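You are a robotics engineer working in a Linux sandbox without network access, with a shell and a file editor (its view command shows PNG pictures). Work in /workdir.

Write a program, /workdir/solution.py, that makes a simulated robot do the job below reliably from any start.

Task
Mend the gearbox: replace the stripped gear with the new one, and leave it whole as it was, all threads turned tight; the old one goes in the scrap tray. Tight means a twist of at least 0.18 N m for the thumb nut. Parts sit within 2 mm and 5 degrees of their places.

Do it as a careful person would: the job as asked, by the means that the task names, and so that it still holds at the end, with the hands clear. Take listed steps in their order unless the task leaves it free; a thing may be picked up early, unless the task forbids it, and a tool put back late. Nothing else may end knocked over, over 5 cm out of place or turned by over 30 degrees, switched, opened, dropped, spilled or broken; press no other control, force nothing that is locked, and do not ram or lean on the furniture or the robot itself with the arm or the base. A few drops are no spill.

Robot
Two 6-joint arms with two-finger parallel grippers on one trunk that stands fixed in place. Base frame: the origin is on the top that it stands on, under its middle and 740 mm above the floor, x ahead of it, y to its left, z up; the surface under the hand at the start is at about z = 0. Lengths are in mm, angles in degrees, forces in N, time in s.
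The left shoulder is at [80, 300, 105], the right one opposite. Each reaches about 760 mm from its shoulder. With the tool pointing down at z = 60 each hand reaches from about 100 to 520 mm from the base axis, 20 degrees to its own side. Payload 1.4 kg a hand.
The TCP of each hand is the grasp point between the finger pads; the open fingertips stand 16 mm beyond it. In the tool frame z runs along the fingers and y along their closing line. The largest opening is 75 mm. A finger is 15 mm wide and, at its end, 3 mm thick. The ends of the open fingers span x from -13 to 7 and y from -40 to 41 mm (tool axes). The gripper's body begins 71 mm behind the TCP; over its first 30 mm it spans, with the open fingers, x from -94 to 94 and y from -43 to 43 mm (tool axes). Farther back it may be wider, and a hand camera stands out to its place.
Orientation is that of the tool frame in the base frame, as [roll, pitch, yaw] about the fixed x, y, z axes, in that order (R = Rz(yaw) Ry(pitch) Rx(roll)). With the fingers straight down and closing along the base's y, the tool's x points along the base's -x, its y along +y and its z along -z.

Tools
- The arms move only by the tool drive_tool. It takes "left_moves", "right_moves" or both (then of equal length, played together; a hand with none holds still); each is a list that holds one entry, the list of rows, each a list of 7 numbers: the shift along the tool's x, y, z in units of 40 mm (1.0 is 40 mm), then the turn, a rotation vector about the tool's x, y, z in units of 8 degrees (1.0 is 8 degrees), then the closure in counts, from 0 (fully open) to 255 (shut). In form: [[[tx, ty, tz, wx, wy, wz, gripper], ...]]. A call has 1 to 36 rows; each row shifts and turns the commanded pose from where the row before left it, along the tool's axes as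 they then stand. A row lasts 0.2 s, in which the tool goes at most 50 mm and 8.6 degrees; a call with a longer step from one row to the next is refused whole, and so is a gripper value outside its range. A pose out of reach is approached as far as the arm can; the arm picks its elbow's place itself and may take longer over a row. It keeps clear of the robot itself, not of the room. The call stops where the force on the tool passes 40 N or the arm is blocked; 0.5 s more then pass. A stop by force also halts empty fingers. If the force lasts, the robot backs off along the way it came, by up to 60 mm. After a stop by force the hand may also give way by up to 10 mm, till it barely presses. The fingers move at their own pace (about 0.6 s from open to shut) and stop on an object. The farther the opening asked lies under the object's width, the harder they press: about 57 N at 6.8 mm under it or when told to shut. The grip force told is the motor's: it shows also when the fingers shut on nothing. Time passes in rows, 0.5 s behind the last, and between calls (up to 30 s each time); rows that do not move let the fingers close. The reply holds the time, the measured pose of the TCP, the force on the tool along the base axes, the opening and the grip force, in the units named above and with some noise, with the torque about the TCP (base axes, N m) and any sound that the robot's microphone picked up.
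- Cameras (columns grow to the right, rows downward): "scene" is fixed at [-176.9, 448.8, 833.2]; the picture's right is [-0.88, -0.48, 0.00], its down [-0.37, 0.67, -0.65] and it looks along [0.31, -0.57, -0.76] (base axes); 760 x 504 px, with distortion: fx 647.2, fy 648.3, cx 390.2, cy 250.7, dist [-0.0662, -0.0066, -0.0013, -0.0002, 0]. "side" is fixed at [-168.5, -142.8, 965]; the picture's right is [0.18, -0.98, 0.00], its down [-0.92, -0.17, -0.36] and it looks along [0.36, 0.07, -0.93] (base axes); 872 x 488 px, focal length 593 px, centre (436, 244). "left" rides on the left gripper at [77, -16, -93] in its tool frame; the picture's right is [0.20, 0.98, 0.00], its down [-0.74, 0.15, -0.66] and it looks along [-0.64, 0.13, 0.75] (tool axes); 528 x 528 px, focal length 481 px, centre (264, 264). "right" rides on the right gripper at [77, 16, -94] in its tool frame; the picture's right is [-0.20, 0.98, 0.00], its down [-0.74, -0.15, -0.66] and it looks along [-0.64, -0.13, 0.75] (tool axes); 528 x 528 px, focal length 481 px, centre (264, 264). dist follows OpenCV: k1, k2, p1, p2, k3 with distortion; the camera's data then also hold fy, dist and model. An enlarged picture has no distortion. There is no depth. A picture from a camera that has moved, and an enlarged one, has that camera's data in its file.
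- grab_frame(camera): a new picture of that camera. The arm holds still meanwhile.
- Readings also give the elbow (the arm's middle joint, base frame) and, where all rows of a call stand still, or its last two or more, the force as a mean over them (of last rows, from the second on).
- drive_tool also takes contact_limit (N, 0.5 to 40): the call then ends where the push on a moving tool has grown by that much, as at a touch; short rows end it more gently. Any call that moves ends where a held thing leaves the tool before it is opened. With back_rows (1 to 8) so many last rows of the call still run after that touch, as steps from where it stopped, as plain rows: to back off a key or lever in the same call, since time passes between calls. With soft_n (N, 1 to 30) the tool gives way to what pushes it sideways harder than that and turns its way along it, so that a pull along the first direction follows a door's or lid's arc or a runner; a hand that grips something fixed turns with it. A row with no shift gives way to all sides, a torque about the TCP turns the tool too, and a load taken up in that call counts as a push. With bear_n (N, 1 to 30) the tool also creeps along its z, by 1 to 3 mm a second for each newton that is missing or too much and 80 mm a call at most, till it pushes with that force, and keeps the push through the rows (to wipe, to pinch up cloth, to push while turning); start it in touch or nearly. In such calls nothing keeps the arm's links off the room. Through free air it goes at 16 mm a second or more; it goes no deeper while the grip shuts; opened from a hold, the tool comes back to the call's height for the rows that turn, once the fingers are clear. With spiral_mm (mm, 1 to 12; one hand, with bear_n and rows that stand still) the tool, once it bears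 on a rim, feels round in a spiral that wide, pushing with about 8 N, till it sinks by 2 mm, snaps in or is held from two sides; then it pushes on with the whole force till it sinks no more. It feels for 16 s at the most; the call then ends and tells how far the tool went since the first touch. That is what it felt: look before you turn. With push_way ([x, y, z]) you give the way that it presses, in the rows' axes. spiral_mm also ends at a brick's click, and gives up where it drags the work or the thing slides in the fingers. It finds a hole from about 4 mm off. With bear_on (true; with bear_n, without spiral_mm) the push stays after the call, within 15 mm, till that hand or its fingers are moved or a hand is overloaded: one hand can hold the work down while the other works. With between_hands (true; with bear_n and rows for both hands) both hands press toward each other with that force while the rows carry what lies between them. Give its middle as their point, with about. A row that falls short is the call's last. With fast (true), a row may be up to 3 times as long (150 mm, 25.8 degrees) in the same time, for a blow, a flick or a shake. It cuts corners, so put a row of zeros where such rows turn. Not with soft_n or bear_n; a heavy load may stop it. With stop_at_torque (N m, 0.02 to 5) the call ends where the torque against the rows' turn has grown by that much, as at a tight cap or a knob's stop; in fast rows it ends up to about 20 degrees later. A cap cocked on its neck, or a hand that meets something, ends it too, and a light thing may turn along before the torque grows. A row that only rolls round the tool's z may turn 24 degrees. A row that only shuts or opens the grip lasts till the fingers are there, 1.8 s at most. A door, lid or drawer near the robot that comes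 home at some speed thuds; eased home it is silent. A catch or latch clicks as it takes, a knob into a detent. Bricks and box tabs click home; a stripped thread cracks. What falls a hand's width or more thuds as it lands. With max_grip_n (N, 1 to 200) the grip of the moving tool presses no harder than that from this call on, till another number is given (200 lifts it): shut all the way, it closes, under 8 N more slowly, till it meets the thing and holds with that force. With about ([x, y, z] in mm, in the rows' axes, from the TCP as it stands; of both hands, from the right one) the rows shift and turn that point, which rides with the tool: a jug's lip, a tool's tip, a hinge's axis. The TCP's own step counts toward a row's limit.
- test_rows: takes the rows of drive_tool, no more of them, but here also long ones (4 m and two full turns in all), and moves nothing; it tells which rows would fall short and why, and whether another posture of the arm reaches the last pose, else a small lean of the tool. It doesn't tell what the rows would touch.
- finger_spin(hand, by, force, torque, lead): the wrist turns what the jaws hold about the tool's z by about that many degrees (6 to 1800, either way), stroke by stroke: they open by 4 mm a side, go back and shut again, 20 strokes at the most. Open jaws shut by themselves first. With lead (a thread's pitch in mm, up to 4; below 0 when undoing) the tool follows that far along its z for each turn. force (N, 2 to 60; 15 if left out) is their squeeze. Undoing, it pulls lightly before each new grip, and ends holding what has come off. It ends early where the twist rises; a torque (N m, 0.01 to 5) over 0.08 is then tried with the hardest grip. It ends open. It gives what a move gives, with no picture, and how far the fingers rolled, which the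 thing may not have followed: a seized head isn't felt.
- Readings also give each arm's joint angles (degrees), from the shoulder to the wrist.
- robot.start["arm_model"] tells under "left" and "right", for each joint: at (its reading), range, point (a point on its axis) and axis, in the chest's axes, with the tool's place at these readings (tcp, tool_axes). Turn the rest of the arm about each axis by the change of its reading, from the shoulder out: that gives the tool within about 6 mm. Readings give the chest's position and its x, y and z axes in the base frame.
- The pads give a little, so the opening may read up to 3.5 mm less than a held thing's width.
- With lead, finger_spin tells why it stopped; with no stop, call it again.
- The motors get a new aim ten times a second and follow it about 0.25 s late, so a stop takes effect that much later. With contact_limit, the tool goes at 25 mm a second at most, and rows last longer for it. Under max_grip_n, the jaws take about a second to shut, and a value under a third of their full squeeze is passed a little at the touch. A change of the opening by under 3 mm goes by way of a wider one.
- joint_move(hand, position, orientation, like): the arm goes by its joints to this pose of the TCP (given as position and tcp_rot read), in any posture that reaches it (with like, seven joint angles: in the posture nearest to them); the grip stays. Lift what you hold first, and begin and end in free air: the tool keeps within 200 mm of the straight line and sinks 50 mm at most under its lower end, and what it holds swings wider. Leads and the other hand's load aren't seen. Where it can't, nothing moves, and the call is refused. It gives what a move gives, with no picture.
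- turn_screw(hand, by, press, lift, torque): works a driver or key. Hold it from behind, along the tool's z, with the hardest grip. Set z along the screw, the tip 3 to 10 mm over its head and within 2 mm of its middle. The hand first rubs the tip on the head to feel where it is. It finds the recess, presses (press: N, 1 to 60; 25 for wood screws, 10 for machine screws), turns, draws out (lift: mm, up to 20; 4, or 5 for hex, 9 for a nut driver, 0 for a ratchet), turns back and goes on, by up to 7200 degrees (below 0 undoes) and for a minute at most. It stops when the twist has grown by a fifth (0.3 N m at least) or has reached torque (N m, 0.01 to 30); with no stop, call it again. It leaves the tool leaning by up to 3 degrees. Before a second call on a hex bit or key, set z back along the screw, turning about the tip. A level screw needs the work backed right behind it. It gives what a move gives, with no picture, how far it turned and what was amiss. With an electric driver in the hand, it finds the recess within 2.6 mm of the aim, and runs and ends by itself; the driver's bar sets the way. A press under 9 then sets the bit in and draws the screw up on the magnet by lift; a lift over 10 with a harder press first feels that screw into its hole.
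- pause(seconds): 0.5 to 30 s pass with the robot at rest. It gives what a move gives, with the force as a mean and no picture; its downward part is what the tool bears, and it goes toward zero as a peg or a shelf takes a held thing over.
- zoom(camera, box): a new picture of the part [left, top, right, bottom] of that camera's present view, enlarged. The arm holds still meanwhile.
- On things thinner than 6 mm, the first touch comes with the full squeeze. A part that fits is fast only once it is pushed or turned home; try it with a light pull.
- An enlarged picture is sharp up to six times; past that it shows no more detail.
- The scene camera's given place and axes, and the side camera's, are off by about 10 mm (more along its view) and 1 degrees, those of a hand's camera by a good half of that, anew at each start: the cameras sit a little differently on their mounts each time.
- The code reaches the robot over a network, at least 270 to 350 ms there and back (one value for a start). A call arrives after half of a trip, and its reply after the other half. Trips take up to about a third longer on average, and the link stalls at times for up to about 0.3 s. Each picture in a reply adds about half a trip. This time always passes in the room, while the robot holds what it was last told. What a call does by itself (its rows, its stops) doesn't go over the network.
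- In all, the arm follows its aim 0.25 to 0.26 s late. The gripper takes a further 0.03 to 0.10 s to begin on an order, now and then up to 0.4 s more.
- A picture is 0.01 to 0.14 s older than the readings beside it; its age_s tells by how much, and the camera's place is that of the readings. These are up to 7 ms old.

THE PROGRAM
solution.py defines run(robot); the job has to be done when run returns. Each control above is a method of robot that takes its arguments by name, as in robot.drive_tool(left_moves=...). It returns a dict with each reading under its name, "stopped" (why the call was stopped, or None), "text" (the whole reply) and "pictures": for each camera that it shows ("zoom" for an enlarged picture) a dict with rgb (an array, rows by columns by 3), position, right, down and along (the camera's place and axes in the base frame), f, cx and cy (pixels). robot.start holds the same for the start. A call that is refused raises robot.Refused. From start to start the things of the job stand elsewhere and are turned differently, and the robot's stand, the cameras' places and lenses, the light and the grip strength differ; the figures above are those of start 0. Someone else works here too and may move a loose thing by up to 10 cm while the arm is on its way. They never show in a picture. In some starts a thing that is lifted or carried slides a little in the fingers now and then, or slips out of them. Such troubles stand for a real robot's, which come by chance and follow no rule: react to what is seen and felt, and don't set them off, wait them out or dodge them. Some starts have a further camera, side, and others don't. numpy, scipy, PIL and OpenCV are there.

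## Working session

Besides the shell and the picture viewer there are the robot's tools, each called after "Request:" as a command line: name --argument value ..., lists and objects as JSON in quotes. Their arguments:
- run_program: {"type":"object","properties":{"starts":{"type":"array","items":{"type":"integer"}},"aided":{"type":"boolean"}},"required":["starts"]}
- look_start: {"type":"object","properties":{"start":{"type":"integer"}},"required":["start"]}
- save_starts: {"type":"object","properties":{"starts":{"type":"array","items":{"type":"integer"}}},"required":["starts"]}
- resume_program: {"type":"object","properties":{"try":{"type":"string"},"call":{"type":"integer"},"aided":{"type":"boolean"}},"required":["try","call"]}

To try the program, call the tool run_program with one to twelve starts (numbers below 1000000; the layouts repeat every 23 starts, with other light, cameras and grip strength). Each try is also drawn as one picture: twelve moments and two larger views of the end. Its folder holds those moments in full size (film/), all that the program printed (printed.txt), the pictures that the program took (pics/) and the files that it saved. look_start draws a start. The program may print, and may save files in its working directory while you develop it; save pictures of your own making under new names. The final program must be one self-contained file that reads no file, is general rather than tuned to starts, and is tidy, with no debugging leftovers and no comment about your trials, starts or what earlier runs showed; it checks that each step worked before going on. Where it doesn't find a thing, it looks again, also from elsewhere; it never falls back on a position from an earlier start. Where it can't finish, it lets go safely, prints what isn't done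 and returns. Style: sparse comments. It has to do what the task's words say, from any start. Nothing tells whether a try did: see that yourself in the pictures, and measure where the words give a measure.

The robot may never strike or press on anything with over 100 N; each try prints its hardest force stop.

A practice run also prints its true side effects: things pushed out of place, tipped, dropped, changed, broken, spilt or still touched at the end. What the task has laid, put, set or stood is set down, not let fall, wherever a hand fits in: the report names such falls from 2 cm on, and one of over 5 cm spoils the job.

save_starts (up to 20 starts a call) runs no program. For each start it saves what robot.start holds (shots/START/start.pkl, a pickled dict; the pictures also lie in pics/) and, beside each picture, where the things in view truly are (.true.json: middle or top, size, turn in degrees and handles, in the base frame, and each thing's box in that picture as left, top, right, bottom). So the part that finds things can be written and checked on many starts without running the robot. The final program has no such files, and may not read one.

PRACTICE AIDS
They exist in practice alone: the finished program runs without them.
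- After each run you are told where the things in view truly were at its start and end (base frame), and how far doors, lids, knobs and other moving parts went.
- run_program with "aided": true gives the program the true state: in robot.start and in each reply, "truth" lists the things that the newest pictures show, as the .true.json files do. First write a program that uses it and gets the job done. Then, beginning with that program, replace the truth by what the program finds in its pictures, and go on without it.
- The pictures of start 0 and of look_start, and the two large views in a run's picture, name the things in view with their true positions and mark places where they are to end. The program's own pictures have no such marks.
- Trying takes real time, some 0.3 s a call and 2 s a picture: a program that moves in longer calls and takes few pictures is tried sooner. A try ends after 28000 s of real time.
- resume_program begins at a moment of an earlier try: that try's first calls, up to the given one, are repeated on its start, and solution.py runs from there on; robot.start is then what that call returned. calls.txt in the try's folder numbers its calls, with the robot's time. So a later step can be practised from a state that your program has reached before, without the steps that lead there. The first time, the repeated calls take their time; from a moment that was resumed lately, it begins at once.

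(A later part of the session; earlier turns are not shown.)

```bash
cd /workdir && cat src/g_sight.py
```

```text
# ---------------------------------------------------------------- finding things

class Thing:
    """A thing of the job. Its patch is a colour, an area, a height and the radius of a ring within it."""

    def __init__(self, name, shape, patch, seat=None):
        self.name, self.shape, self.patch, self.seat = name, shape, patch, seat
        self.pose = self.home = self.taken_at = None


class Bench:
    """The things of the job, and where the cameras last saw them."""

    def __init__(self, robot):
        self.robot = robot
        self.arms = [Arm(robot, hand) for hand in ("left", "right")]
        self.box = Thing("gearbox", Box(), ("amber", 950, 98, 6))
        self.nut = Thing("thumb nut", Nut(), ("amber", 950, 14, 6), 84.0)
        self.cover = Thing("cover", Cover(), ("black", 650, 12, 7), 68.0)
        self.old = Thing("stripped gear", Gear(16), ("amber", 1300, 9, 13), 46.0)
        self.new = Thing("new gear", Gear(16), ("white", 1350, 9, 13), 46.0)
        self.tray = Thing("scrap tray", Tray(), ("red", 12500, 18, 35))
        self.mounted = {part: shift(z=part.seat) for part in (self.old, self.cover, self.nut)}
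        self.room = Room(self.arms, [self.box, self.nut, self.cover, self.old, self.new, self.tray])
        self.cameras = [name for name in ("scene", "side") if name in robot.start["pictures"]]
        self.overviews, self.lost = [], None

    def overview(self, pictures=None):
        for name in self.cameras:
            view = View((pictures or self.robot.grab_frame(camera=name)["pictures"])[name])
            self.room.carve(view, name)
            self.overviews.append((name, view))

    def survey(self):
        self.overview(self.robot.start["pictures"])
        for arm in self.arms:
            arm.follow([np.r_[arm.q[0], PARKED[1:]], PARKED], pace=30.0)
            self.view(arm)
        self.find(self.box)
        self.box.home = self.box.pose
        on_top = put(self.box.pose, (0, 0, self.box.patch[2]))
        for name, view in self.overviews:
            for point, _ in view.patches(*self.box.patch[:3]):
                if norm(point - on_top) < 70:
                    self.room.misplaced[name] = (point - on_top)[:2]

    def hints(self, thing):
        """Where the fixed cameras suggest a thing to be, the likeliest first."""
        self.overview()
        ring = 1.2 * thing.shape.blocks[0][0] + np.array([10, 18])
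        found = []
        for age, (name, view) in enumerate(self.overviews[:-7:-1]):
            for point, share in view.patches(*thing.patch[:3]):
                likely = view.share_around("mat", point * (1, 1, 0.4), ring) - 0.3 * abs(np.log(share))
                if likely > 0.1 and min(norm(point[:2] - arm.chain.foot) for arm in self.arms) < 480:
                    point[:2] -= self.room.misplaced.get(name, 0)
                    strayed = 0 if thing.pose is None else norm(point[:2] - thing.pose[:2, 3])
                    found.append((likely - 0.4 * (age >= len(self.cameras)) - strayed / 400, point))
        return [point for _, point in sorted(found, key=lambda f: -f[0])]

    def places_to_look(self, thing):
        """Where the thing was, the hints, and then the whole bench."""
        known = thing if thing.pose is not None else self.box
        last = np.array([200.0, 0.0]) if known.pose is None else known.pose[:2, 3]
        bench = sorted(product(range(-10, 400, 110), range(-550, 551, 110)), key=lambda p: norm(p - last))
        if thing.pose is not None:
            yield np.r_[last, thing.patch[2]]
        for k, point in enumerate([last, *bench]):
            if k % 5 == 0:
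                yield from self.hints(thing)[:4]
            yield np.r_[point, thing.patch[2]]

    def find(self, thing):
        tried = []
        for point in self.places_to_look(thing):
            if all(norm(point - other) > 35 for other in tried):
                tried.append(point)
                arm = self.nearest_arm(point)
                if self.gaze(arm, point) and self.look(arm, thing):
                    return
        raise Trouble(f"the {thing.name} is nowhere to be seen")

    def nearest_arm(self, point):
        return min(self.arms, key=lambda arm: norm(point[:2] - arm.chain.foot))

    def go(self, arm, plans, but=(), dearest=30.0):
        for other in self.arms:
            if other is not arm:
                self.room.park(other)
        return self.room.approach(arm, plans, but, dearest)

    def gaze(self, arm, point):
        """Bring a point into the clear upper part of the hand's picture."""
        if not arm.held:
            arm.open(WIDEST)
        plans = []
        for yaw, lean, distance in product(range(0, 360, 20), (-25, -10, 5, 20), (170, 215, 260)):
            pose = shift(*point) @ turn(z=yaw) @ turn(y=lean) @ DOWN
            pose = pose @ shift(*-put(arm.mount, distance * np.array([0, -0.22, 0.975])))
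            plans.append((abs(lean) / 60 + abs(pose[2, 3] - 160) / 80, [pose], None))
        try:
            self.go(arm, plans, dearest=4.0)
        except OutOfReach:
            return False
        return True

    def view(self, arm):
        """A picture from the hand; it also shows how a held part sits in the fingers."""
        view = arm.view()
        if arm.held:
            pose, score = refit(view, arm.held.shape, arm.pose @ arm.grip, 8.0, (3, 3, 3, 3, 3, 6))
            if score > 0.5:
                arm.grip = inv(arm.pose) @ pose
            view.blockers.append((arm.held.shape, arm.pose @ arm.grip))
        return view

    def outline(self, thing):
        if thing is not self.box:
            return thing.shape
        return Group(thing.shape, *((part.shape, seat) for part, seat in self.mounted.items()))

    def is_there(self, view, thing, pose, score):
        """A fit counts if it is good, near enough, and has the thing's colour where it should."""
        if score < 0.5 or view.scale(pose[:3, 3]) < 1.15:
            return False
        if thing in (self.box, self.tray) or (thing is self.cover and self.nut in self.mounted):
            return True
        colour, _, height, radius = thing.patch
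        ring = put(pose, circle(radius, height, 24)[:, :3])
        pixels = view.project(ring)[view.sees(ring)]
        return len(pixels) > 4 and view.sample(view.colours[colour].astype(np.float32), pixels).mean() > 0.3

    def sightings(self, view, thing):
        """Fits near where the thing was, then at the patches of its colour."""
        shape, (colour, area, height, _), span = self.outline(thing), thing.patch, 14.0
        if thing.pose is not None:
            yield silhouette(view, shape, colour, thing.pose) if thing is self.tray else refit(view, shape, thing.pose, 16.0)
        if thing is self.box and self.nut not in self.mounted:
            colour, area, height, span = ("black", 650, 80, 14.0) if self.cover in self.mounted else ("blue", 1900, 56, 60.0)
        period = thing.shape.period or 1
        for floor in (0, 60) if thing is self.lost else (0,):
            patches = sorted(view.patches(colour, area, floor + height, 1.1), key=lambda p: abs(np.log(p[1])))
            for (x, y, _), _ in patches[:3]:
                if thing is self.tray:
                    yield max((silhouette(view, shape, colour, flat(x, y, yaw)) for yaw in (0, 60, 120)), key=lambda f: f[1])
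                    continue
                guesses = [flat(x, y, yaw, floor) for yaw in np.arange(0, period, 3.75 if period < 90 else 6)]
                pose, score = locate(view, shape, guesses, span, LOOSE)
                if score > 0.2:
                    yield refit(view, shape, pose)

    def right_way_round(self, view, pose):
        """The box's x points to its blue gear. Once a part has been taken off, that is settled."""
        def merit(fit):
            ring = put(fit[0], circle(16, 54.5, 36, Box.neighbours[1][1])[:, :3])
            pixels = view.project(ring[view.sees(ring, [(shape, fit[0])])])
            blueness = np.median(view.sample(view.tones[1] - view.tones[0], pixels)) if len(pixels) > 5 else 0.2
            return fit[1] + 0.3 * np.clip(blueness, 0.1, 0.4)

        shape, ways = self.outline(self.box), [pose, pose @ turn(z=180)]
        if self.cover.taken_at is not None:
            return max(ways, key=lambda way: way[:3, 0] @ self.box.pose[:3, 0])
        return max((snap(view, shape, way, way, LOOSE) for way in ways), key=merit)[0]

    def best_sighting(self, view, thing):
        best, top = None, 0.0
        for pose, score in self.sightings(view, thing):
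            if score > top and self.is_there(view, thing, pose, score):
                best, top = pose, score
            if top > 0.68:
                break
        return best

    def look(self, arm, thing):
        """Take a picture and renew the thing's pose. Gives the view, or None if the thing is not in it."""
        view = self.view(arm)
        pose = self.best_sighting(view, thing)
        if pose is None:
            return None
        if thing is self.box:
            pose = self.right_way_round(view, pose)
        elif thing.pose is not None:
            pose = unturned(thing.shape, pose, thing.pose)
        on_mat = thing not in (self.old, self.tray) and tilt_of(pose) < 10 and abs(pose[2, 3]) < 25
        thing.pose = arm.learn(thing, pose) if on_mat else pose
        for part, seat in self.mounted.items():
            self.mount(part, seat)
        relearnt = thing.pose @ inv(pose)
        view.pose, view.blockers = relearnt @ view.pose, [(s, relearnt @ p) for s, p in view.blockers]
        if arm.held is not self.cover:
            self.room.carve(view)
        return view

    def mount(self, part, seat):
        self.mounted[part] = seat
        part.pose = self.box.pose @ seat

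    def look_at_box(self, arm):
        view = self.look(arm, self.box) or self.look(arm, self.box)
        if not view:
            raise Slipped(self.box, "the gearbox is not where it was")
        return view

    def seat_of(self, view, part):
        """How a part sits on the shaft, in the box's frame, or None if it is not there."""
        slack = (0.15, 0.15, 4, 0.5, 0.5, 1) if part is self.nut else (0.5, 0.5, 4, 2, 2, 6)
        view.blockers += [(self.box.shape, self.box.pose), *((p.shape, p.pose) for p in self.mounted if p is not part)]
        yaws = (0,) if part is self.nut else (-3, 0, 3) if part is self.cover else (-7.5, 0, 7.5)
        guesses = [self.box.pose @ flat(0, 0, yaw, part.seat + z) for yaw in yaws for z in (0, 2, 4, 6, 8)]
        pose, score = max((snap(view, part.shape, g, g, slack, (5, 3, 3)) for g in guesses), key=lambda f: f[1])
        return inv(self.box.pose) @ pose if self.is_there(view, part, pose, score) else None

    def meshing_yaw(self, view):
        """The yaw that the blue gear's teeth ask of the middle gear."""
        teeth, x = Box.neighbours[1]
        gear = Gear(teeth)
        guesses = [self.box.pose @ flat(x, 0, k * gear.period / 6, self.new.seat) for k in range(6)]
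        fits = [snap(view, gear, g, g, (0.4, 0.4, 0.3, 0.2, 0.2, 6), (5, 3, 3)) for g in guesses]
        phase = yaw_of(inv(self.box.pose) @ max(fits, key=lambda f: f[1])[0])
        return -wrap(phase - gear.period / 2, gear.period) * self.new.shape.period / gear.period

    def trace(self, thing, arm):
        """Find a thing that has gone astray; a part may have dropped onto the shaft."""
        self.mounted.pop(thing, None)
        if thing is not self.box and norm((thing.pose - self.box.pose)[:2, 3]) < 40:
            self.gaze(arm, put(self.box.pose, (0, 0, 70)))
            seat = self.seat_of(self.look_at_box(arm), thing)
            if seat is not None:
                self.mount(thing, seat)
                return
        thing.pose = flat(*thing.pose[:2, 3], yaw_of(thing.pose))
        self.find(thing)
        if thing is not self.box and norm((thing.pose - self.box.pose)[:2, 3]) < 6:
            self.mount(thing, flat(0, 0, yaw_of(inv(self.box.pose) @ thing.pose), thing.pose[2, 3]))
```

```bash
cd /workdir && cat src/h_job.py
```

```text
# ---------------------------------------------------------------- handling loose parts

def hold(part, yaw, lean=0.0):
    """The tool's pose for gripping a part, in the part's frame."""
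    return flat(0, 0, yaw, part.shape.grip_height - 10 + abs(lean) / 12) @ turn(y=lean) @ shift(z=10) @ DOWN


class Handling(Bench):
    @property
    def fitter(self):
        """The arm that works on the box."""
        return self.nearest_arm(self.box.home[:3, 3])

    def pick_up(self, arm, part, yaws=None):
        """Grip a part at the best of some yaws (cost, yaw) and lift it a little."""
        def lying():
            middle = put(part.pose, (0, 0, part.shape.middle))
            return upright(part.pose) if tilt_of(part.pose) > 5 else shift(*middle) @ shift(z=-part.shape.middle)

        plans = []
        for (cost, yaw), lean in product(yaws or [(0, yaw) for yaw in range(0, 360, 10)], (0, 12, -12, 24, -24)):
            grip = hold(part, yaw, lean)
            plans.append((cost + abs(lean) / 4, [lying() @ shift(z=35) @ grip, lying() @ grip], grip))
        arm.open(part.shape.grip_width + 20)
        grip, expected = self.go(arm, plans, [part]), part.pose
        for height in (15, 0):
            if not self.look(arm, part):
                self.find(part)
                raise Moved(f"the {part.name} was not where it had been")
            if norm((part.pose - expected)[:2, 3]) > 12:
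                raise Moved(f"the {part.name} was not where it had been")
            arm.settle(lying() @ shift(z=height) @ grip, 1.5 if height else 1.0, 2 if height else 3)
        arm.shut(part)
        arm.rise(20)
        self.view(arm)

    def bring_over(self, arm, spots, but=()):
        """Carry the held part over the best of some spots (cost, pose). Gives the tool's pose that stands it there."""
        part, plans = arm.held, []
        a, b, _ = part.shape.blocks[0]
        for (cost, spot), yaw in product(spots, range(0, 360, 180 if a > b else 20)):
            low = arm.eased(spot @ turn(z=yaw) @ inv(arm.grip))
            stands = low @ arm.grip
            low = shift(*(spot - stands)[:3, 3]) @ shift(z=norm(stands[2, :2] * (a, b))) @ low
            plans.append((cost + tilt_of(stands) * a / 150, [arm.eased(shift(z=45) @ low), low], low))
        return self.go(arm, plans, but)

    def set_down(self, arm, low):
        part = arm.held
        arm.follow(arm.line(shift(z=22) @ low), pace=15.0)
        for _ in range(4):
            before = arm.pose[2, 3]
            arm.feel(shift(z=-10) @ low)
            if not low[2, 3] + 3 < arm.pose[2, 3] < before - 1:
                break
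        if arm.pose[2, 3] > low[2, 3] + 12:
            raise Trouble(f"the {part.name} met something on its way down")
        part.pose = arm.pose @ arm.grip
        arm.open(part.shape.grip_width + 16)
        arm.rise(35)
        if not self.look(arm, part):
            raise Slipped(part, f"the {part.name} did not stay where it was put")

    def lay_aside(self, arm):
        spots = self.room.free_spots(arm.held, {arm, self.fitter}, self.box.pose[:3, 3])
        self.set_down(arm, self.bring_over(arm, spots))

    def fetch(self, part, yaws=None):
        """Get a loose part into the fitter's hand, upright."""
        for _ in range(7):
            for arm in self.arms:
                if arm is self.fitter and arm.held is part and tilt_of(DOWN @ arm.grip) < 7:
                    return
                if arm.held:
                    self.lay_aside(arm)
            if part.pose is None:
                self.find(part)
            arm = self.fitter
            if norm(part.pose[:2, 3] - arm.chain.foot) > 400:
                arm = self.nearest_arm(part.pose[:3, 3])
            with suppress(Moved):
                try:
                    self.pick_up(arm, part, yaws and yaws())
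                except OutOfReach:
                    self.pick_up(next(other for other in self.arms if other is not arm), part)
        raise Trouble(f"the {part.name} could not be fetched")


# ---------------------------------------------------------------- parts on the shaft

class Fitting(Handling):
    def on_shaft(self, z, yaw=0.0):
        return upright(self.box.pose) @ flat(0, 0, yaw, z)

    def go_to_box(self, arm, plans):
        """Prefer plans in which the camera looks across the box."""
        plans = [(cost + 0.3 * (poses[0][:3, 0] @ self.box.pose[:3, 0]) ** 2, poses, label)
                 for cost, poses, label in plans]
        return self.go(arm, plans, [self.box, *self.mounted])

    def holding_at(self, arm, z, yaw, x=0.0, y=0.0):
        """The tool's pose that puts the held part at a pose in the box's frame."""
        return self.box.pose @ flat(x, y, yaw, z) @ inv(arm.grip)

    def held_in_box(self, arm):
        return inv(self.box.pose) @ arm.pose @ arm.grip

    def lift_off(self, part):
        arm = self.fitter
        arm.open(part.shape.grip_width + 14)
        grips = [hold(part, yaw) for yaw in range(0, 360, 10)]
        grip = self.go_to_box(arm, [(0, [self.on_shaft(z) @ g for z in (Box.stud + 8, part.seat)], g) for g in grips])
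        for lift in (14, 0):
            view = self.look_at_box(arm)
            seat = self.seat_of(view, part) if self.mounted[part][2, 3] > part.seat else None
            if seat is not None:
                self.mount(part, seat)
            arm.settle(self.on_shaft(self.mounted[part][2, 3] + lift) @ grip, 0.8, 3)
        arm.shut(part)
        del self.mounted[part]
        part.taken_at = yaw_of(inv(arm.grip) @ DOWN)
        self.draw_up(arm)

    def draw_up(self, arm):
        for _ in range(5):
            free = arm.feel(self.holding_at(arm, Box.stud + 8, yaw_of(self.held_in_box(arm))), 9.0, 5.0)
            self.view(arm)
            if free and self.held_in_box(arm)[2, 3] > Box.stud + 3:
                return
        raise Trouble(f"the {arm.held.name} sticks on the shaft")

    def line_up(self, arm, z, yaw):
        """Bring the held part onto the shaft's axis, at a yaw in the box's frame."""
        for _ in range(3):
            self.look_at_box(arm)
            off = twist(inv(self.holding_at(arm, z, yaw)) @ arm.pose)
            if norm(off[:2]) < 0.7 and abs(off[2]) < 2.0 and norm(off[3:]) < 0.8:
                return
            arm.settle(self.holding_at(arm, z, yaw), 0.5, 3)

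    def wriggle(self, arm, z, yaw, size):
        """Circle and rock the held part a little, under a light push."""
        swing = size * (0.7 if arm.held is self.cover else 3.0)
        poses = [self.holding_at(arm, z, yaw + swing * np.sin(a / 2), *size * np.sin(a / 4) * np.r_[np.cos(a), np.sin(a)])
                 for a in np.linspace(0, 4 * np.pi, 17)]
        arm.drive([arm.joints(pose) for pose in poses], bear_n=3)

    def lower(self, arm, seat, yaw):
        """Work the held part down the shaft to a height."""
        last, size = np.inf, 1.5
        for _ in range(9):
            arm.feel(self.holding_at(arm, seat - 4, yaw), 4.5)
            self.look_at_box(arm)
            z = self.held_in_box(arm)[2, 3]
            if z < seat + 1.0:
                return
            size = 1.5 if z < last - 1.5 else min(size + 0.7, 3.6)
            self.wriggle(arm, z, yaw, size)
            last = z
        raise Trouble(f"the {arm.held.name} does not go down to its seat")

    def slide_on(self, part, yaws):
        """Put the held part over the stud and down to its seat, at one of these yaws."""
        arm = self.fitter
        yaw = self.go_to_box(arm, [(0, [self.holding_at(arm, z, y) for z in (Box.stud + 14, part.seat)], y) for y in yaws])
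        if part is self.new:
            yaw += self.meshing_yaw(self.look_at_box(arm))
        self.line_up(arm, Box.stud + 5, yaw)
        self.lower(arm, part.seat, yaw)
        arm.open(part.shape.grip_width + 14)
        self.mount(part, flat(0, 0, yaw, part.seat))
        arm.follow(arm.line(self.holding_at(arm, Box.stud + 4, yaw)), pace=15.0)

    def is_seated(self, part):
        """Look at a mounted part from where the hand is."""
        seat = self.seat_of(self.look_at_box(self.fitter), part)
        if seat is None:
            raise Slipped(part, f"the {part.name} is not on the shaft")
        self.mount(part, seat)
        askew = abs(wrap(yaw_of(seat), 180)) if part is self.cover else 0
        return seat[2, 3] < part.seat + 1.5 and tilt_of(seat) < 3 and askew < 3

    # ---- the thumb nut

    def reach_for_nut(self, grip):
        """Go over the stud with room to turn. Gives the yaws at the two ends of a stroke."""
        plans = []
        for middle, half in product(range(0, 360, 10), (75, 55, 35)):
            stops = ((106, 0), (106, half), (84, half), (84, 0), (84, -half))
            poses = [self.on_shaft(z, middle + yaw) @ grip for z, yaw in stops]
            plans.append(((75 - half) / 20, poses, (middle - half, middle + half)))
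        return self.go_to_box(self.fitter, plans)

    def nut_height(self, arm):
        seat = self.seat_of(self.look_at_box(arm), self.nut)
        if seat is None:
            raise Slipped(self.nut, "the thumb nut is not on the stud")
        self.mount(self.nut, shift(z=seat[2, 3]))
        return seat[2, 3]

    def straddle_nut(self, arm, undoing):
        """Look from both ends of the stroke, then put the open fingers around the nut."""
        grip = hold(self.nut, 0)
        arm.open(Nut.grip_width + 16)
        start, end = self.reach_for_nut(grip)[::1 if undoing else -1]
        self.look_at_box(arm)
        for yaw in (end, (start + end) / 2, start):
            arm.follow(arm.line(self.on_shaft(108, yaw) @ grip))
            self.look_at_box(arm)
        z = self.nut_height(arm)
        arm.settle(self.on_shaft(z, start) @ grip)
        arm.shut(self.nut)
        return z, start, end

    def turn_nut(self, arm, angle, spin=20.0, **options):
        """Turn the held nut along its thread, whose pitch is 1 mm. Tells whether it went all the way."""
        yaws = np.linspace(0, angle, int(np.ceil(abs(angle) / spin)) + 1)[1:]
        axis = shift(*(arm.pose @ arm.grip)[:3, 3])
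        aims = [arm.joints(axis @ flat(0, 0, yaw, yaw / 360) @ inv(axis) @ arm.pose) for yaw in yaws]
        arm.watched = None
        return arm.drive(aims, fast=spin > 8, **options)

    def regrip(self, arm, z, start):
        """Let go of the nut, turn the open fingers back and grip it again."""
        grip, back = hold(self.nut, 0), wrap(start - yaw_of(arm.pose @ DOWN))
        yaws = np.linspace(start - back, start, int(abs(back) / 20) + 2)[1:]
        aims = [arm.q, *(arm.joints(self.on_shaft(z, yaw) @ grip) for yaw in yaws)]
        arm.drive([*aims, aims[-1]], [Nut.grip_width + 16] * len(aims) + [Nut.grip_width - 8.5], fast=True)
        arm.grip = inv(grip)

    def comes_off(self, arm):
        """Pull lightly on the held nut."""
        before = arm.pose
        for limit in (5.0, 7.0):
            arm.feel(shift(*8 * self.box.pose[:3, 2]) @ before, limit, 1.5)
            if (arm.pose - before)[2, 3] > 3.5:
                return True
        return False

    def unscrew(self):
        arm = self.fitter
        z, start, end = self.straddle_nut(arm, True)
        for count in range(1, int(11 * 360 / (end - start))):
            self.turn_nut(arm, end - start)
            z += (end - start) / 360
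            if z > Box.stud - 2.0 and self.comes_off(arm):
                del self.mounted[self.nut]
                self.draw_up(arm)
                return
            self.regrip(arm, z, start)
            if count % 3 == 0:
                z = (z + self.nut_height(arm)) / 2
        raise Trouble("the thumb nut does not come off")

    def start_nut(self):
        """Stand the held nut on the stud and turn it till the thread holds it."""
        arm = self.fitter
        end, start = self.reach_for_nut(inv(arm.grip))
        for attempt in range(4):
            yaw = start - yaw_of(self.box.pose)
            self.line_up(arm, Box.stud + 4, yaw)
            arm.feel(self.holding_at(arm, Box.stud - 6, yaw), 3.0, 1.5)
            if attempt:
                self.wriggle(arm, self.held_in_box(arm)[2, 3], yaw, 1 + 0.6 * attempt)
            self.turn_nut(arm, max(end - start, -100), 7.0, bear_n=3)
            if not self.comes_off(arm):
                self.mount(self.nut, shift(z=Box.stud - 1))
                arm.open(Nut.grip_width + 16)
                arm.rise(20)
                return
        raise Trouble("the thumb nut does not take the thread")

    def twist_felt(self, arm):
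        """Turn the held nut on a little and read the torque against it."""
        self.turn_nut(arm, -4, 4.0)
        return np.mean([self.robot.pause(seconds=0.5)[f"{arm.hand}_torque"][2] for _ in range(3)] + [arm.torque[2]])

    def tighten(self):
        """Quick strokes till the nut is snug, then short slow ones till the twist is felt."""
        arm, snug, idle = self.fitter, False, [0.0]
        z, start, end = self.straddle_nut(arm, False)
        for count in range(1, int(9 * 360 / (start - end)) + 8):
            if snug:
                self.turn_nut(arm, -30, 3.0, stop_at_torque=TIGHT + 0.07)
                felt = self.twist_felt(arm) - max(np.median(idle), 0)
                if felt > TIGHT and self.nut_height(arm) < self.nut.seat + 1.2:
                    arm.open(Nut.grip_width + 16)
                    arm.rise(22)
                    return
                snug = felt > 0.08
            elif self.turn_nut(arm, end - start, 20.0 if z > self.nut.seat + 1 else 7.5, stop_at_torque=0.16):
                idle.append(arm.torque[2])
                z = max(z - (start - end) / 360, self.nut.seat)
            else:
                snug = True
            self.regrip(arm, z, start)
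            if count % 3 == 0:
                z = (z + self.nut_height(arm)) / 2
        raise Trouble("the thumb nut does not get tight")


# ---------------------------------------------------------------- the job

class Job(Fitting):
    def lies_clear(self, part):
        """On the mat, and away from the box."""
        a, b, _ = part.shape.blocks[0]
        rim = put(part.pose, rounded(a, b, 5, 0)[:, :3])
        return part.pose[2, 3] < 30 and to_block(rim, self.box.pose, *Box.blocks[0]).min() > 3

    def lies_in_tray(self, part):
        return in_block(put(inv(self.tray.pose) @ part.pose, (0, 0, 10)), 50, 35, 0, 28)

    def put_aside(self, part):
        if self.fitter.held is not part and not self.lies_clear(part):
            self.fetch(part)
        if self.fitter.held:
            self.lay_aside(self.fitter)

    def remove_nut(self):
        if self.nut in self.mounted:
            self.unscrew()
        self.put_aside(self.nut)

    def remove_cover(self):
        if self.cover in self.mounted:
            self.lift_off(self.cover)
        self.put_aside(self.cover)

    def scrap_old_gear(self):
        arm = self.fitter
        if self.tray.pose is None:
            self.find(self.tray)
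        if self.old in self.mounted:
            self.lift_off(self.old)
        elif arm.held is not self.old and not self.lies_in_tray(self.old):
            self.fetch(self.old)
        if arm.held:
            for _ in range(3):
                expected = self.tray.pose
                floor = flat(*expected[:2, 3], yaw_of(expected), Tray.floor)
                low = self.bring_over(arm, [(abs(x) / 50, floor @ shift(x)) for x in (0, -24, 24)], [self.tray])
                if not self.look(arm, self.tray):
                    self.find(self.tray)
                elif norm((self.tray.pose - expected)[:2, 3]) < 7:
                    self.set_down(arm, low)
                    break
        if arm.held or not self.lies_in_tray(self.old):
            raise Trouble("the stripped gear did not get into the tray")

    def fit(self, part, yaws, grips=None):
        if part in self.mounted:
            self.lift_off(part)
        self.fetch(part, grips)
        self.slide_on(part, yaws)
        if not self.is_seated(part):
            raise Trouble(f"the {part.name} does not sit as it should")

    def fit_new_gear(self):
        self.fit(self.new, np.arange(0, 360, self.new.shape.period))

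    def fit_cover(self):
        """Gripped as when it was taken off, it can go back the same way round."""
        self.fit(self.cover, [0], lambda: [((off / 25) ** 2, yaw_of(self.cover.pose) + self.cover.taken_at + off)
                                           for off in range(-40, 41, 10)])

    def fit_nut(self):
        if self.nut not in self.mounted:
            self.fetch(self.nut)
            self.start_nut()
        self.tighten()
        if not (self.is_seated(self.nut) and self.is_seated(self.cover)):
            raise Trouble("the thumb nut is tight, but the box is not shut")

    def clear_hands(self):
        for arm in self.arms:
            self.room.park(arm)

    def back_off(self):
        """Get the hands, with what they carry, out of whatever they were at."""
        for arm in self.arms:
            if not arm.held or arm.held in self.mounted:
                arm.open(min(max(arm.opening, arm.width + 10), WIDEST))
            over_box = norm((arm.pose - self.box.pose)[:2, 3]) < 100 if self.box.pose is not None else False
            if over_box and arm.held and norm(self.held_in_box(arm)[:2, 3]) < 4:
                self.draw_up(arm)
            elif arm.pose[2, 3] < (125 if over_box else 55):
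                arm.rise((130 if over_box else 60) - arm.pose[2, 3])

    def attempt(self, step):
        trouble = None
        for _ in range(6):
            try:
                if trouble:
                    self.back_off()
                if isinstance(trouble, OutOfReach) and self.fitter.held:
                    self.lay_aside(self.fitter)
                if self.lost:
                    self.trace(self.lost, self.fitter)
                    self.lost = None
                return step()
            except (Trouble, self.robot.Refused) as error:
                trouble = error
                if isinstance(error, Slipped):
                    self.lost = error.part
        raise Trouble(str(trouble))

    def let_go(self):
        with suppress(Trouble, self.robot.Refused):
            self.back_off()
        for arm in self.arms:
            with suppress(Trouble, self.robot.Refused):
                if arm.held:
                    self.lay_aside(arm)
            with suppress(Trouble, self.robot.Refused):
                if arm.held:
                    arm.feel(shift(z=-arm.pose[2, 3]) @ arm.pose)
                    arm.open(arm.width + 14)
                    arm.rise(40)
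                self.room.park(arm)

    def steps(self):
        return [(self.survey, "find the gearbox"),
                (self.remove_nut, "take off the thumb nut"),
                (self.remove_cover, "take off the cover"),
                (self.scrap_old_gear, "put the stripped gear in the scrap tray"),
                (self.fit_new_gear, "fit the new gear"),
                (self.fit_cover, "put the cover back"),
                (self.fit_nut, "screw the thumb nut tight"),
                (self.clear_hands, "take the hands away")]


def run(robot):
    job = Job(robot)
    steps = job.steps()
    for done, (step, _) in enumerate(steps):
        try:
            job.attempt(step)
        except Trouble as trouble:
            job.let_go()
            print(f"Stopped, as {trouble}. Not done: {'; '.join(what for _, what in steps[done:])}.")
            return
    print("The gearbox is mended and the stripped gear is in the scrap tray.")
```

```bash
cd /workdir && cat build.sh sm.sh lg.sh dev/debug.py dev/ed.py dev/lib.py; ls runs | tail -20; ls dev
```

```text
#!/bin/bash
# build.sh [run state [until [extra file]]]
cd /workdir
{ cat src/[a-y]_*.py dev/debug.py; if [ -n "$1" ]; then echo "RESUME=('$1','$2')"; else echo "RESUME=None"; fi; echo "UNTIL='$3'"; echo "OVER=${OVER:-1}"; [ -n "$4" ] && cat $4; } > solution.py
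python3 -c "compile(open('solution.py').read(),'s','exec')"
#!/bin/bash
# sm.sh NNN : summary of a batch
for d in /workdir/runs/$1*; do echo "== $(basename $d): $(grep -h '=====' $d/log.txt | sed 's/^\[\([0-9]*\) \([0-9]*\)\] ===== \([a-z_]*\).*/\3@\1/' | tr '\n' ' ')"; grep -h "TROUBLE\|GAVE\|CRASH\|NOT SEEN\|crack\|thud" $d/log.txt | sed 's/<attempt.*//; s/<run<.*//; s/ err \[.*//' | cut -c1-140 | head -${2:-8}; echo "   $(grep -h 'TWIST\|WRIGGLE' $d/log.txt | awk '{print substr($3,1,1) $4}' | tr '\n' ' ')"; done
#!/bin/bash
# lg.sh run [from-pattern] [width] : log without plain moves
awk -v p="${2:-=====}" '$0~p{f=1} f' /workdir/runs/$1*/log.txt | sed 's/stopped in row \([0-9]*\) ([a-z ]*): the force on the tool changed.*/TOUCH \1/; s/  */ /g; s/\[ /[/g; s/ \]/]/g; s/ err \[[^]]*\] cpu [0-9.]*//; s/<run[^ ]*//' | cut -c1-${3:-150}


# ======================= development only
import pickle, time, traceback, sys, os
np.set_printoptions(precision=1, suppress=True, linewidth=220)
LOG = None
T0 = time.time()
def say(*a):
    print(f'[{Spy.n} {Spy.t:.0f}]', *a, file=LOG, flush=True)
class Spy:
    n = 0; t = 0; truth = None; pic = 0
    def __init__(s, robot): s.r = robot; s.start = robot.start; s.Refused = robot.Refused
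    def __getattr__(s, name):
        if name.startswith('__'): raise AttributeError(name)
        def call(**kw):
            Spy.n += 1
            r = getattr(s.r, name)(**kw)
            Spy.t = r.get('time', Spy.t); Spy.last = r
            if name not in ('test_rows', 'grab_frame', 'zoom'):
                h = 'left' if 'left_moves' in kw or kw.get('hand') == 'left' else 'right'
                ex = [l[:130] for l in r['text'].split('\n') if not l.startswith(('left_', 'right_', 'chest', 'time', 'right joints allow', 'left joints allow', 'stops so far', 'truth'))]
                who = '<'.join(f.name for f in traceback.extract_stack()[-3:-7:-1] if f.name not in ('follow', '<genexpr>', 'w'))
                say('  ', h[0], who, len(kw.get(h + '_moves', [[]])[0]), *[f'{k}={v}' for k, v in kw.items() if 'moves' not in k], 'p', np.array(r[h + '_position']), 'F', np.array(r[h + '_force']), 'Tz', r[h + '_torque'][2], 'w', r[h + '_gripper_width'], r[h + '_finger_force'], *ex)
            return r
        return call
def overlay(view, items, name):
    k = 2; im = cv2.resize(view.rgb[..., ::-1], None, fx=k, fy=k, interpolation=cv2.INTER_CUBIC)
    for shape, pose in items:
        e = visible_edges(view, shape, pose)
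        for u in (view.project(put(pose, e[:, :3])) + .5) * k - .5: cv2.circle(im, (int(u[0] * 8), int(u[1] * 8)), 9, (255, 0, 255), -1, cv2.LINE_AA, 3)
    cv2.imwrite(f'o{Spy.n:03d}_{name}.jpg', im, [1, 70])
Tray.edges = lambda s, eye: rounded(65, 50, 10, 30)
Tray.inside = lambda s, p: p[..., 0] > 1e9
def spy(cls, name, after):
    f = getattr(cls, name, None)
    if f is None: return
    def w(*a, **k):
        t = time.process_time(); r = f(*a, **k); Spy.cpu = round(time.process_time() - t, 1); after(r, *a, **k); return r
    setattr(cls, name, w)
def six(p): return None if p is None else np.r_[p[:3, 3], np.degrees(p[:2, 2]), yaw_of(p)]
def _there(r, s, view, thing, pose, score): Spy.score = round(float(score), 2); r or say('   not there', thing.name, six(pose), Spy.score)
def _look(r, s, arm, thing, *a, **k):
    say('look', arm.hand[0], thing.name, six(thing.pose) if r else 'NOT SEEN', getattr(Spy, 'score', 0), 'err', arm.errors[:9], 'cpu', Spy.cpu, *(('sits', six(inv(s.box.pose) @ arm.pose @ arm.grip)) if arm.held and thing is s.box else ()))
    if r and OVER: overlay(r, [(s.outline(thing), thing.pose)] + r.blockers[1:], thing.name.split()[-1])
spy(Bench, 'is_there', _there); spy(Bench, 'look', _look)
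spy(Bench, 'view', lambda r, s, arm, *a: arm.held and say('grip', arm.held.name, six(DOWN @ arm.grip)))
spy(Bench, 'seat_of', lambda r, s, v, part, *a: say('seat', part.name, six(r), Spy.score))
spy(Bench, 'meshing_yaw', lambda r, *a: say('mesh', np.array(r)))
spy(Bench, 'hints', lambda r, s, t: say('hints', t.name, *[p[:2].round() for p in r[:6]]))
spy(Arm, 'find_mount', lambda r, s, p: say('mount', s.hand, twist(s.mount @ inv(s.given_mount)), round(s.mount_score, 2)))
spy(Arm, 'settle', lambda r, s, goal, *a, **k: say('settled', twist(inv(goal) @ s.pose)))
spy(Arm, 'objection', lambda r, *a: r and say('   no:', r[22:150]))
spy(Room, 'ranked', lambda r, s, arm, *a: say('ranked', arm.hand[0], len(r), np.array([p[0] for p in r[:4]]), arm.joints(r[0][1][0]).round() if r else '', 'cpu', Spy.cpu))
spy(Room, 'free_spots', lambda r, s, *a: (say('spots', *[(round(float(c), 1), *p[:2, 3].tolist()) for c, p in r[:3]]), cv2.imwrite('heights.png', np.clip(s.heights[::-1, ::-1], 0, 255).astype(np.uint8))))
spy(Job, 'twist_felt', lambda r, *a: say('TWIST', round(r, 3)))
spy(Job, 'wriggle', lambda r, s, arm, z, yaw, size: say('WRIGGLE', round(z, 1), size, six(s.held_in_box(arm))))
_ti = Trouble.__init__
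def _tinit(s, *a): _ti(s, *a); say('TROUBLE', type(s).__name__, *a, '<'.join(f.name for f in traceback.extract_stack()[-2:-8:-1] if f.name not in ('w', '__init__')))
Trouble.__init__ = _tinit
Spy.__reduce__ = lambda s: (int, ())
class _P(pickle.Pickler):
    def persistent_id(s, o): return o.__name__ if isinstance(o, type) and globals().get(o.__name__) is o and o.__module__ == Job.__module__ else None
class _U(pickle.Unpickler):
    def persistent_load(s, n): return globals()[n]
def keep(job, name):
    for _, v in job.overviews:
        for k in ('tones', 'colours', 'slopes'): v.__dict__.pop(k, None)
    with open(f'state_{name}.pkl', 'wb') as f: _P(f).dump((job, Spy.n))
    say('=====', name, 'call', Spy.n, 'real', round(time.time() - T0))
def run(robot):
    global LOG
    LOG = open('log.txt', 'w'); robot = Spy(robot)
    try:
        if RESUME:
            job, Spy.n = _U(open(f'/workdir/runs/{RESUME[0]}/state_{RESUME[1]}.pkl', 'rb')).load()
            for o in (job, *job.arms): o.robot = robot
            if 'exp' in globals(): return exp(job, robot)
        else: job = Job(robot)
        steps = [s for s, _ in job.steps()]; names = [s.__name__ for s in steps]
        for step in steps[names.index(RESUME[1]) if RESUME else 0:]:
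            keep(job, step.__name__)
            if step.__name__ == UNTIL: return
            try: job.attempt(step)
            except Trouble as e:
                say('GAVE UP', e); print('GAVE UP', e); job.let_go(); return
        keep(job, 'end')
    except Exception:
        say('CRASH', traceback.format_exc()); print(traceback.format_exc()[-300:])
def sub(p,*pairs):
    s=open(p).read()
    for a,b in zip(pairs[::2],pairs[1::2]):
        assert s.count(a)==1,(p,a,s.count(a))
        s=s.replace(a,b)
    open(p,'w').write(s)
def between(p,a,b,new):
    s=open(p).read();i=s.index(a);j=s.index(b,i) if b else len(s);open(p,'w').write(s[:i]+new+s[j:])
import glob,sys,json,pickle,time,os
sys.path.insert(0,'/workdir')
for _f in sorted(glob.glob('/workdir/src/[a-y]_*.py')): exec(compile(open(_f).read(),_f,'exec'))
from mont import mont
from tr import truth
np.set_printoptions(precision=2,suppress=True,linewidth=200)
def loadpic(f):
    p={k:np.array(v) if isinstance(v,list) else v for k,v in json.load(open(f[:-4]+'.json')).items()};p['rgb']=cv2.imread(f)[...,::-1].copy();return p
def start(s): return pickle.load(open(f'/workdir/shots/{s}/start.pkl','rb'))
def tool(r,h): return frame(Rotation.from_euler('xyz',r[h+'_tcp_rot'],degrees=True).as_matrix(),r[h+'_position'])
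def MOUNT(h):
    s=1 if h=='right' else -1
    return camera_pose(dict(position=[77.45,16*s,-92.9],right=[-.2028*s,.9792,0],down=[-.7385,-.1529*s,-.6567],along=[-.643,-.1332*s,.7542]))
def over(view,items,k=2,crop=None):
    im=cv2.resize(view.rgb[...,::-1],None,fx=k,fy=k,interpolation=cv2.INTER_CUBIC);U=[]
    for shape,pose in items:
        e=visible_edges(view,shape,pose)
        for u in (view.project(put(pose,e[:,:3]))+.5)*k-.5:
            U.append(u);cv2.circle(im,(int(round(u[0]*8)),int(round(u[1]*8))),7,(255,0,255),-1,cv2.LINE_AA,3)
    if crop and U:
        U=np.array(U);c=(U.min(0)+U.max(0))/2;r=int((U.max(0)-U.min(0)).max()+2*crop);im=cv2.getRectSubPix(im,(r,r),tuple(c))
    return im
def bundle(views,poses,priors,slack,make,g,gs,iters=(4,3,3,3,3,3)):
    "joint fit of geometry g and poses; make(g,i) gives the shape"
    g=np.array(g,float);g0=g.copy();n=len(g)
    for reach in iters:
        H=np.diag(1/np.square(gs*np.ones(n)));b=-H@(g-g0);keep=[];sc=[]
        for i,v in enumerate(views):
            sh=make(g,i);eye=put(inv(poses[i]),v.pose[:3,3]);E=sh.edges(eye);ok=v.sees(put(poses[i],E[:,:3]),[(sh,poses[i])]);E=E[ok]
            px,nr=drawn(v,E,poses[i]);off,sure=edge_peaks(v,px,nr,reach,sh.faint)
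            w=sure*np.exp(-.5*(off/(reach*.35))**2);w/=w.sum(1,keepdims=True)+.15;W=w.sum(1);r=w@off;sc.append(W.mean())
            Jp=np.array([((v.project(put(poses[i]@untwist(e),E[:,:3]))-px)*nr).sum(1) for e in 1e-3*np.eye(6)]).T*1e3
            Jg=np.array([((v.project(put(poses[i],make(g+e,i).edges(eye)[ok,:3]))-px)*nr).sum(1) for e in 1e-6*np.eye(n)]).T*1e6
            S=np.diag(1/np.square(slack,dtype=float));A=(Jp.T*W)@Jp+S;B=(Jp.T*W)@Jg;a=Jp.T@r-S@twist(inv(priors[i])@poses[i])
            H+=(Jg.T*W)@Jg-B.T@inv(A)@B;b+=Jg.T@r-B.T@inv(A)@a;keep.append((A,B,a))
        dg=inv(H)@b;g+=dg
        for i,(A,B,a) in enumerate(keep): poses[i]=poses[i]@untwist(inv(A)@(a-B@dg))
    return g,np.sqrt(np.diag(inv(H))),np.array(sc)
011_start101
011_start124
011_start147
011_start32
011_start55
011_start78
012_start22
013_start22
014_start1
015_start1
015_start3
015_start4
016_start1
017_start1
018_start1
018_start3
018_start4
019_start1
019_start22
019_start3
debug.py
e1.py
e2.py
e3.py
ed.py
fit0.py
kin0.py
lib.py
m1.py
m10.py
m11.py
m12.py
m13.py
m2.py
m20.py
m21.py
m3.py
m4.py
m5.py
m6.py
m7.py
m8.py
m9.py
x1.py
x2.py
```

```bash
cd /workdir && ./sm.sh 019 30; cat runs/013_start22/o.txt | head -80
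```

```text
== 019_start1: survey@0 remove_nut@10 remove_cover@166 scrap_old_gear@186 fit_new_gear@226 
[32 55] TROUBLE Slipped the thumb nut is not on the stud nut_height<unscrew<remove_nut
[63 107] TROUBLE Slipped the thumb nut is not on the stud nut_height<unscrew<remove_nut
[94 159] TROUBLE Slipped the thumb nut is not on the stud nut_height<unscrew<remove_nut
[124 210] TROUBLE Slipped the thumb nut is not on the stud nut_height<unscrew<remove_nut
[238 363] TROUBLE Moved the new gear was not where it had been pick_up<fetch<fit<fit_new_gear
[262 394] TROUBLE Slipped the new gear is not on the shaft is_seated<fit<fit_new_gear
[303 445] TROUBLE Slipped the new gear is not on the shaft is_seated<fit<fit_new_gear
[345 498] TROUBLE Slipped the new gear is not on the shaft is_seated<fit<fit_new_gear
[385 547] TROUBLE Slipped the new gear is not on the shaft is_seated<fit<fit_new_gear
[424 595] TROUBLE Slipped the new gear is not on the shaft is_seated<fit<fit_new_gear
[468 651] TROUBLE Slipped the new gear is not on the shaft is_seated<fit<fit_new_gear
[468 651] TROUBLE Trouble the new gear is not on the shaft attempt
[468 651] GAVE UP the new gear is not on the shaft
   W71.1 W79.9 W79.0 
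== 019_start22: survey@0 remove_nut@10 remove_cover@158 scrap_old_gear@179 fit_new_gear@219 
[32 55] TROUBLE Slipped the thumb nut is not on the stud nut_height<unscrew<remove_nut
[61 106] TROUBLE Slipped the thumb nut is not on the stud nut_height<unscrew<remove_nut
[90 158] TROUBLE Slipped the thumb nut is not on the stud nut_height<unscrew<remove_nut
[120 210] TROUBLE Slipped the thumb nut is not on the stud nut_height<unscrew<remove_nut
[222 350] TROUBLE OutOfReach the right hand finds no way there approach<go<gaze<find<fetch<fit
[226 353] look r new gear NOT SEEN 0.37
[230 357] look r new gear NOT SEEN 0.41
[234 360] look r new gear NOT SEEN 0.23
[241 370] look l new gear NOT SEEN 0.53
[245 377] look l new gear NOT SEEN 0.3
[250 385] TROUBLE OutOfReach the right hand finds no way there approach<go<gaze<find<fetch<fit
[254 390] look r new gear NOT SEEN 0.23
[258 395] look r new gear NOT SEEN 0.25
[262 403] look r new gear NOT SEEN 0.39
[269 414] look l new gear NOT SEEN 0.22
[275 420] look l new gear NOT SEEN 0.22
[355 431] TROUBLE OutOfReach the right hand finds no way there approach<go<pick_up<fetch<fit<fit_new_gear
[359 458] TROUBLE OutOfReach the left hand finds no way there approach<go<pick_up<fetch<fit<fit_new_gear
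[381 474] TROUBLE Trouble the right arm was stopped: out of reach drive<follow<approach<go<pick_up<fetch
[402 484] TROUBLE Trouble the right arm was stopped: out of reach drive<follow<approach<go<pick_up<fetch
[423 493] TROUBLE Trouble the right arm was stopped: out of reach drive<follow<approach<go<pick_up<fetch
[444 503] TROUBLE Trouble the right arm was stopped: out of reach drive<follow<approach<go<pick_up<fetch
[464 512] TROUBLE Trouble the right arm was stopped: out of reach drive<follow<approach<go<pick_up<fetch
[464 512] TROUBLE Trouble the right arm was stopped: out of reach attempt
[464 512] GAVE UP the right arm was stopped: out of reach
[470 513] TROUBLE OutOfReach the right hand finds no way there approach<park<let_go
   
== 019_start3: survey@0 remove_nut@10 remove_cover@157 scrap_old_gear@179 fit_new_gear@209 fit_cover@263 
[31 58] TROUBLE Slipped the thumb nut is not on the stud nut_height<unscrew<remove_nut
[59 108] TROUBLE Slipped the thumb nut is not on the stud nut_height<unscrew<remove_nut
[90 161] TROUBLE Slipped the thumb nut is not on the stud nut_height<unscrew<remove_nut
[118 210] TROUBLE Slipped the thumb nut is not on the stud nut_height<unscrew<remove_nut
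[223 362] TROUBLE Moved the new gear was not where it had been pick_up<fetch<fit<fit_new_gear
[231 375] TROUBLE Moved the new gear was not where it had been pick_up<fetch<fit<fit_new_gear
[271 423] TROUBLE Moved the cover was not where it had been pick_up<fetch<fit<fit_cover
[379 544] TROUBLE Trouble the cover could not be fetched fetch<fit<fit_cover
[516 694] TROUBLE Trouble the cover could not be fetched fetch<fit<fit_cover
[655 848] TROUBLE Trouble the cover could not be fetched fetch<fit<fit_cover
[793 999] TROUBLE Trouble the cover could not be fetched fetch<fit<fit_cover
[931 1152] TROUBLE Trouble the cover could not be fetched fetch<fit<fit_cover
[1068 1303] TROUBLE Trouble the cover could not be fetched fetch<fit<fit_cover
[1068 1303] TROUBLE Trouble the cover could not be fetched attempt
[1068 1303] GAVE UP the cover could not be fetched
   
opening 0
base 40  26 140  135  135  140  145  160  205  205  160  135  145  145  150  140  140 
mast  26    x    x    x 105  105  110     x    x    x    x    x    x    x    x    x
mst0  26  95+  65   75  110  105   75   85  100  105  105  110  120  140  140  130 
opening 130
base 40  26 120  115  115  120  130  160  205  205  160  130  130  135  130  120  120 
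base 40  50 120  115  115  125  135  150  195  195  130  130  135  130  125  115  120 
base 40  75 110  110  105  115  125  130  170  175  125  130  125  115  105  105  110 
base 40 100  90+  95   95  105  115  125  145  150  125  125  115  105   95   95   90+
base 40 130 130+ 130+ 130+ 130+ 130+ 130+ 130+ 130+ 130+ 130+ 130+ 130+ 130+ 130+ 130+
base 150  26    x    x    x    x    x    x    x    x    x    x    x    x    x    x    x
base 150  50    x    x    x    x    x    x    x    x    x    x    x    x    x    x    x
mast  26    x    x  85   85   85   90     x    x    x    x    x    x    x    x    x
mast  50    x  75   80   80   80   80     x    x    x 110  125  125     x    x    x
mast  75  95   60   60   65   65   70   80     x 115  110  105  115  115  115  105 
mast 100  95   60   55   55   55   60   55   80  110  105  100  105  105  110  100 
mast 130  85   70   40+  40+  40+  40+  45   60   95  100   95  100  100   90   90 
mst0  26  95+  65   75  110  105   70   80   80   85   85   90  100  120  135  130 
mst0  50  95+  65   65  100  100   70   75   75   80   80   80   90  115  125  120 
mst0  75  95+  45   60   95   90   50   55   60   60   65   65   75   85  110  105 
mst0 100  95+  45   50   85   80   50   55   55   55   55   60   60   80  100   95 
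mst0 130  95+  40+  40+  75   70   40+  40+  40+  40+  40+  40+  45   70   90   85 
{"the arm would meet the robot's body"}
```

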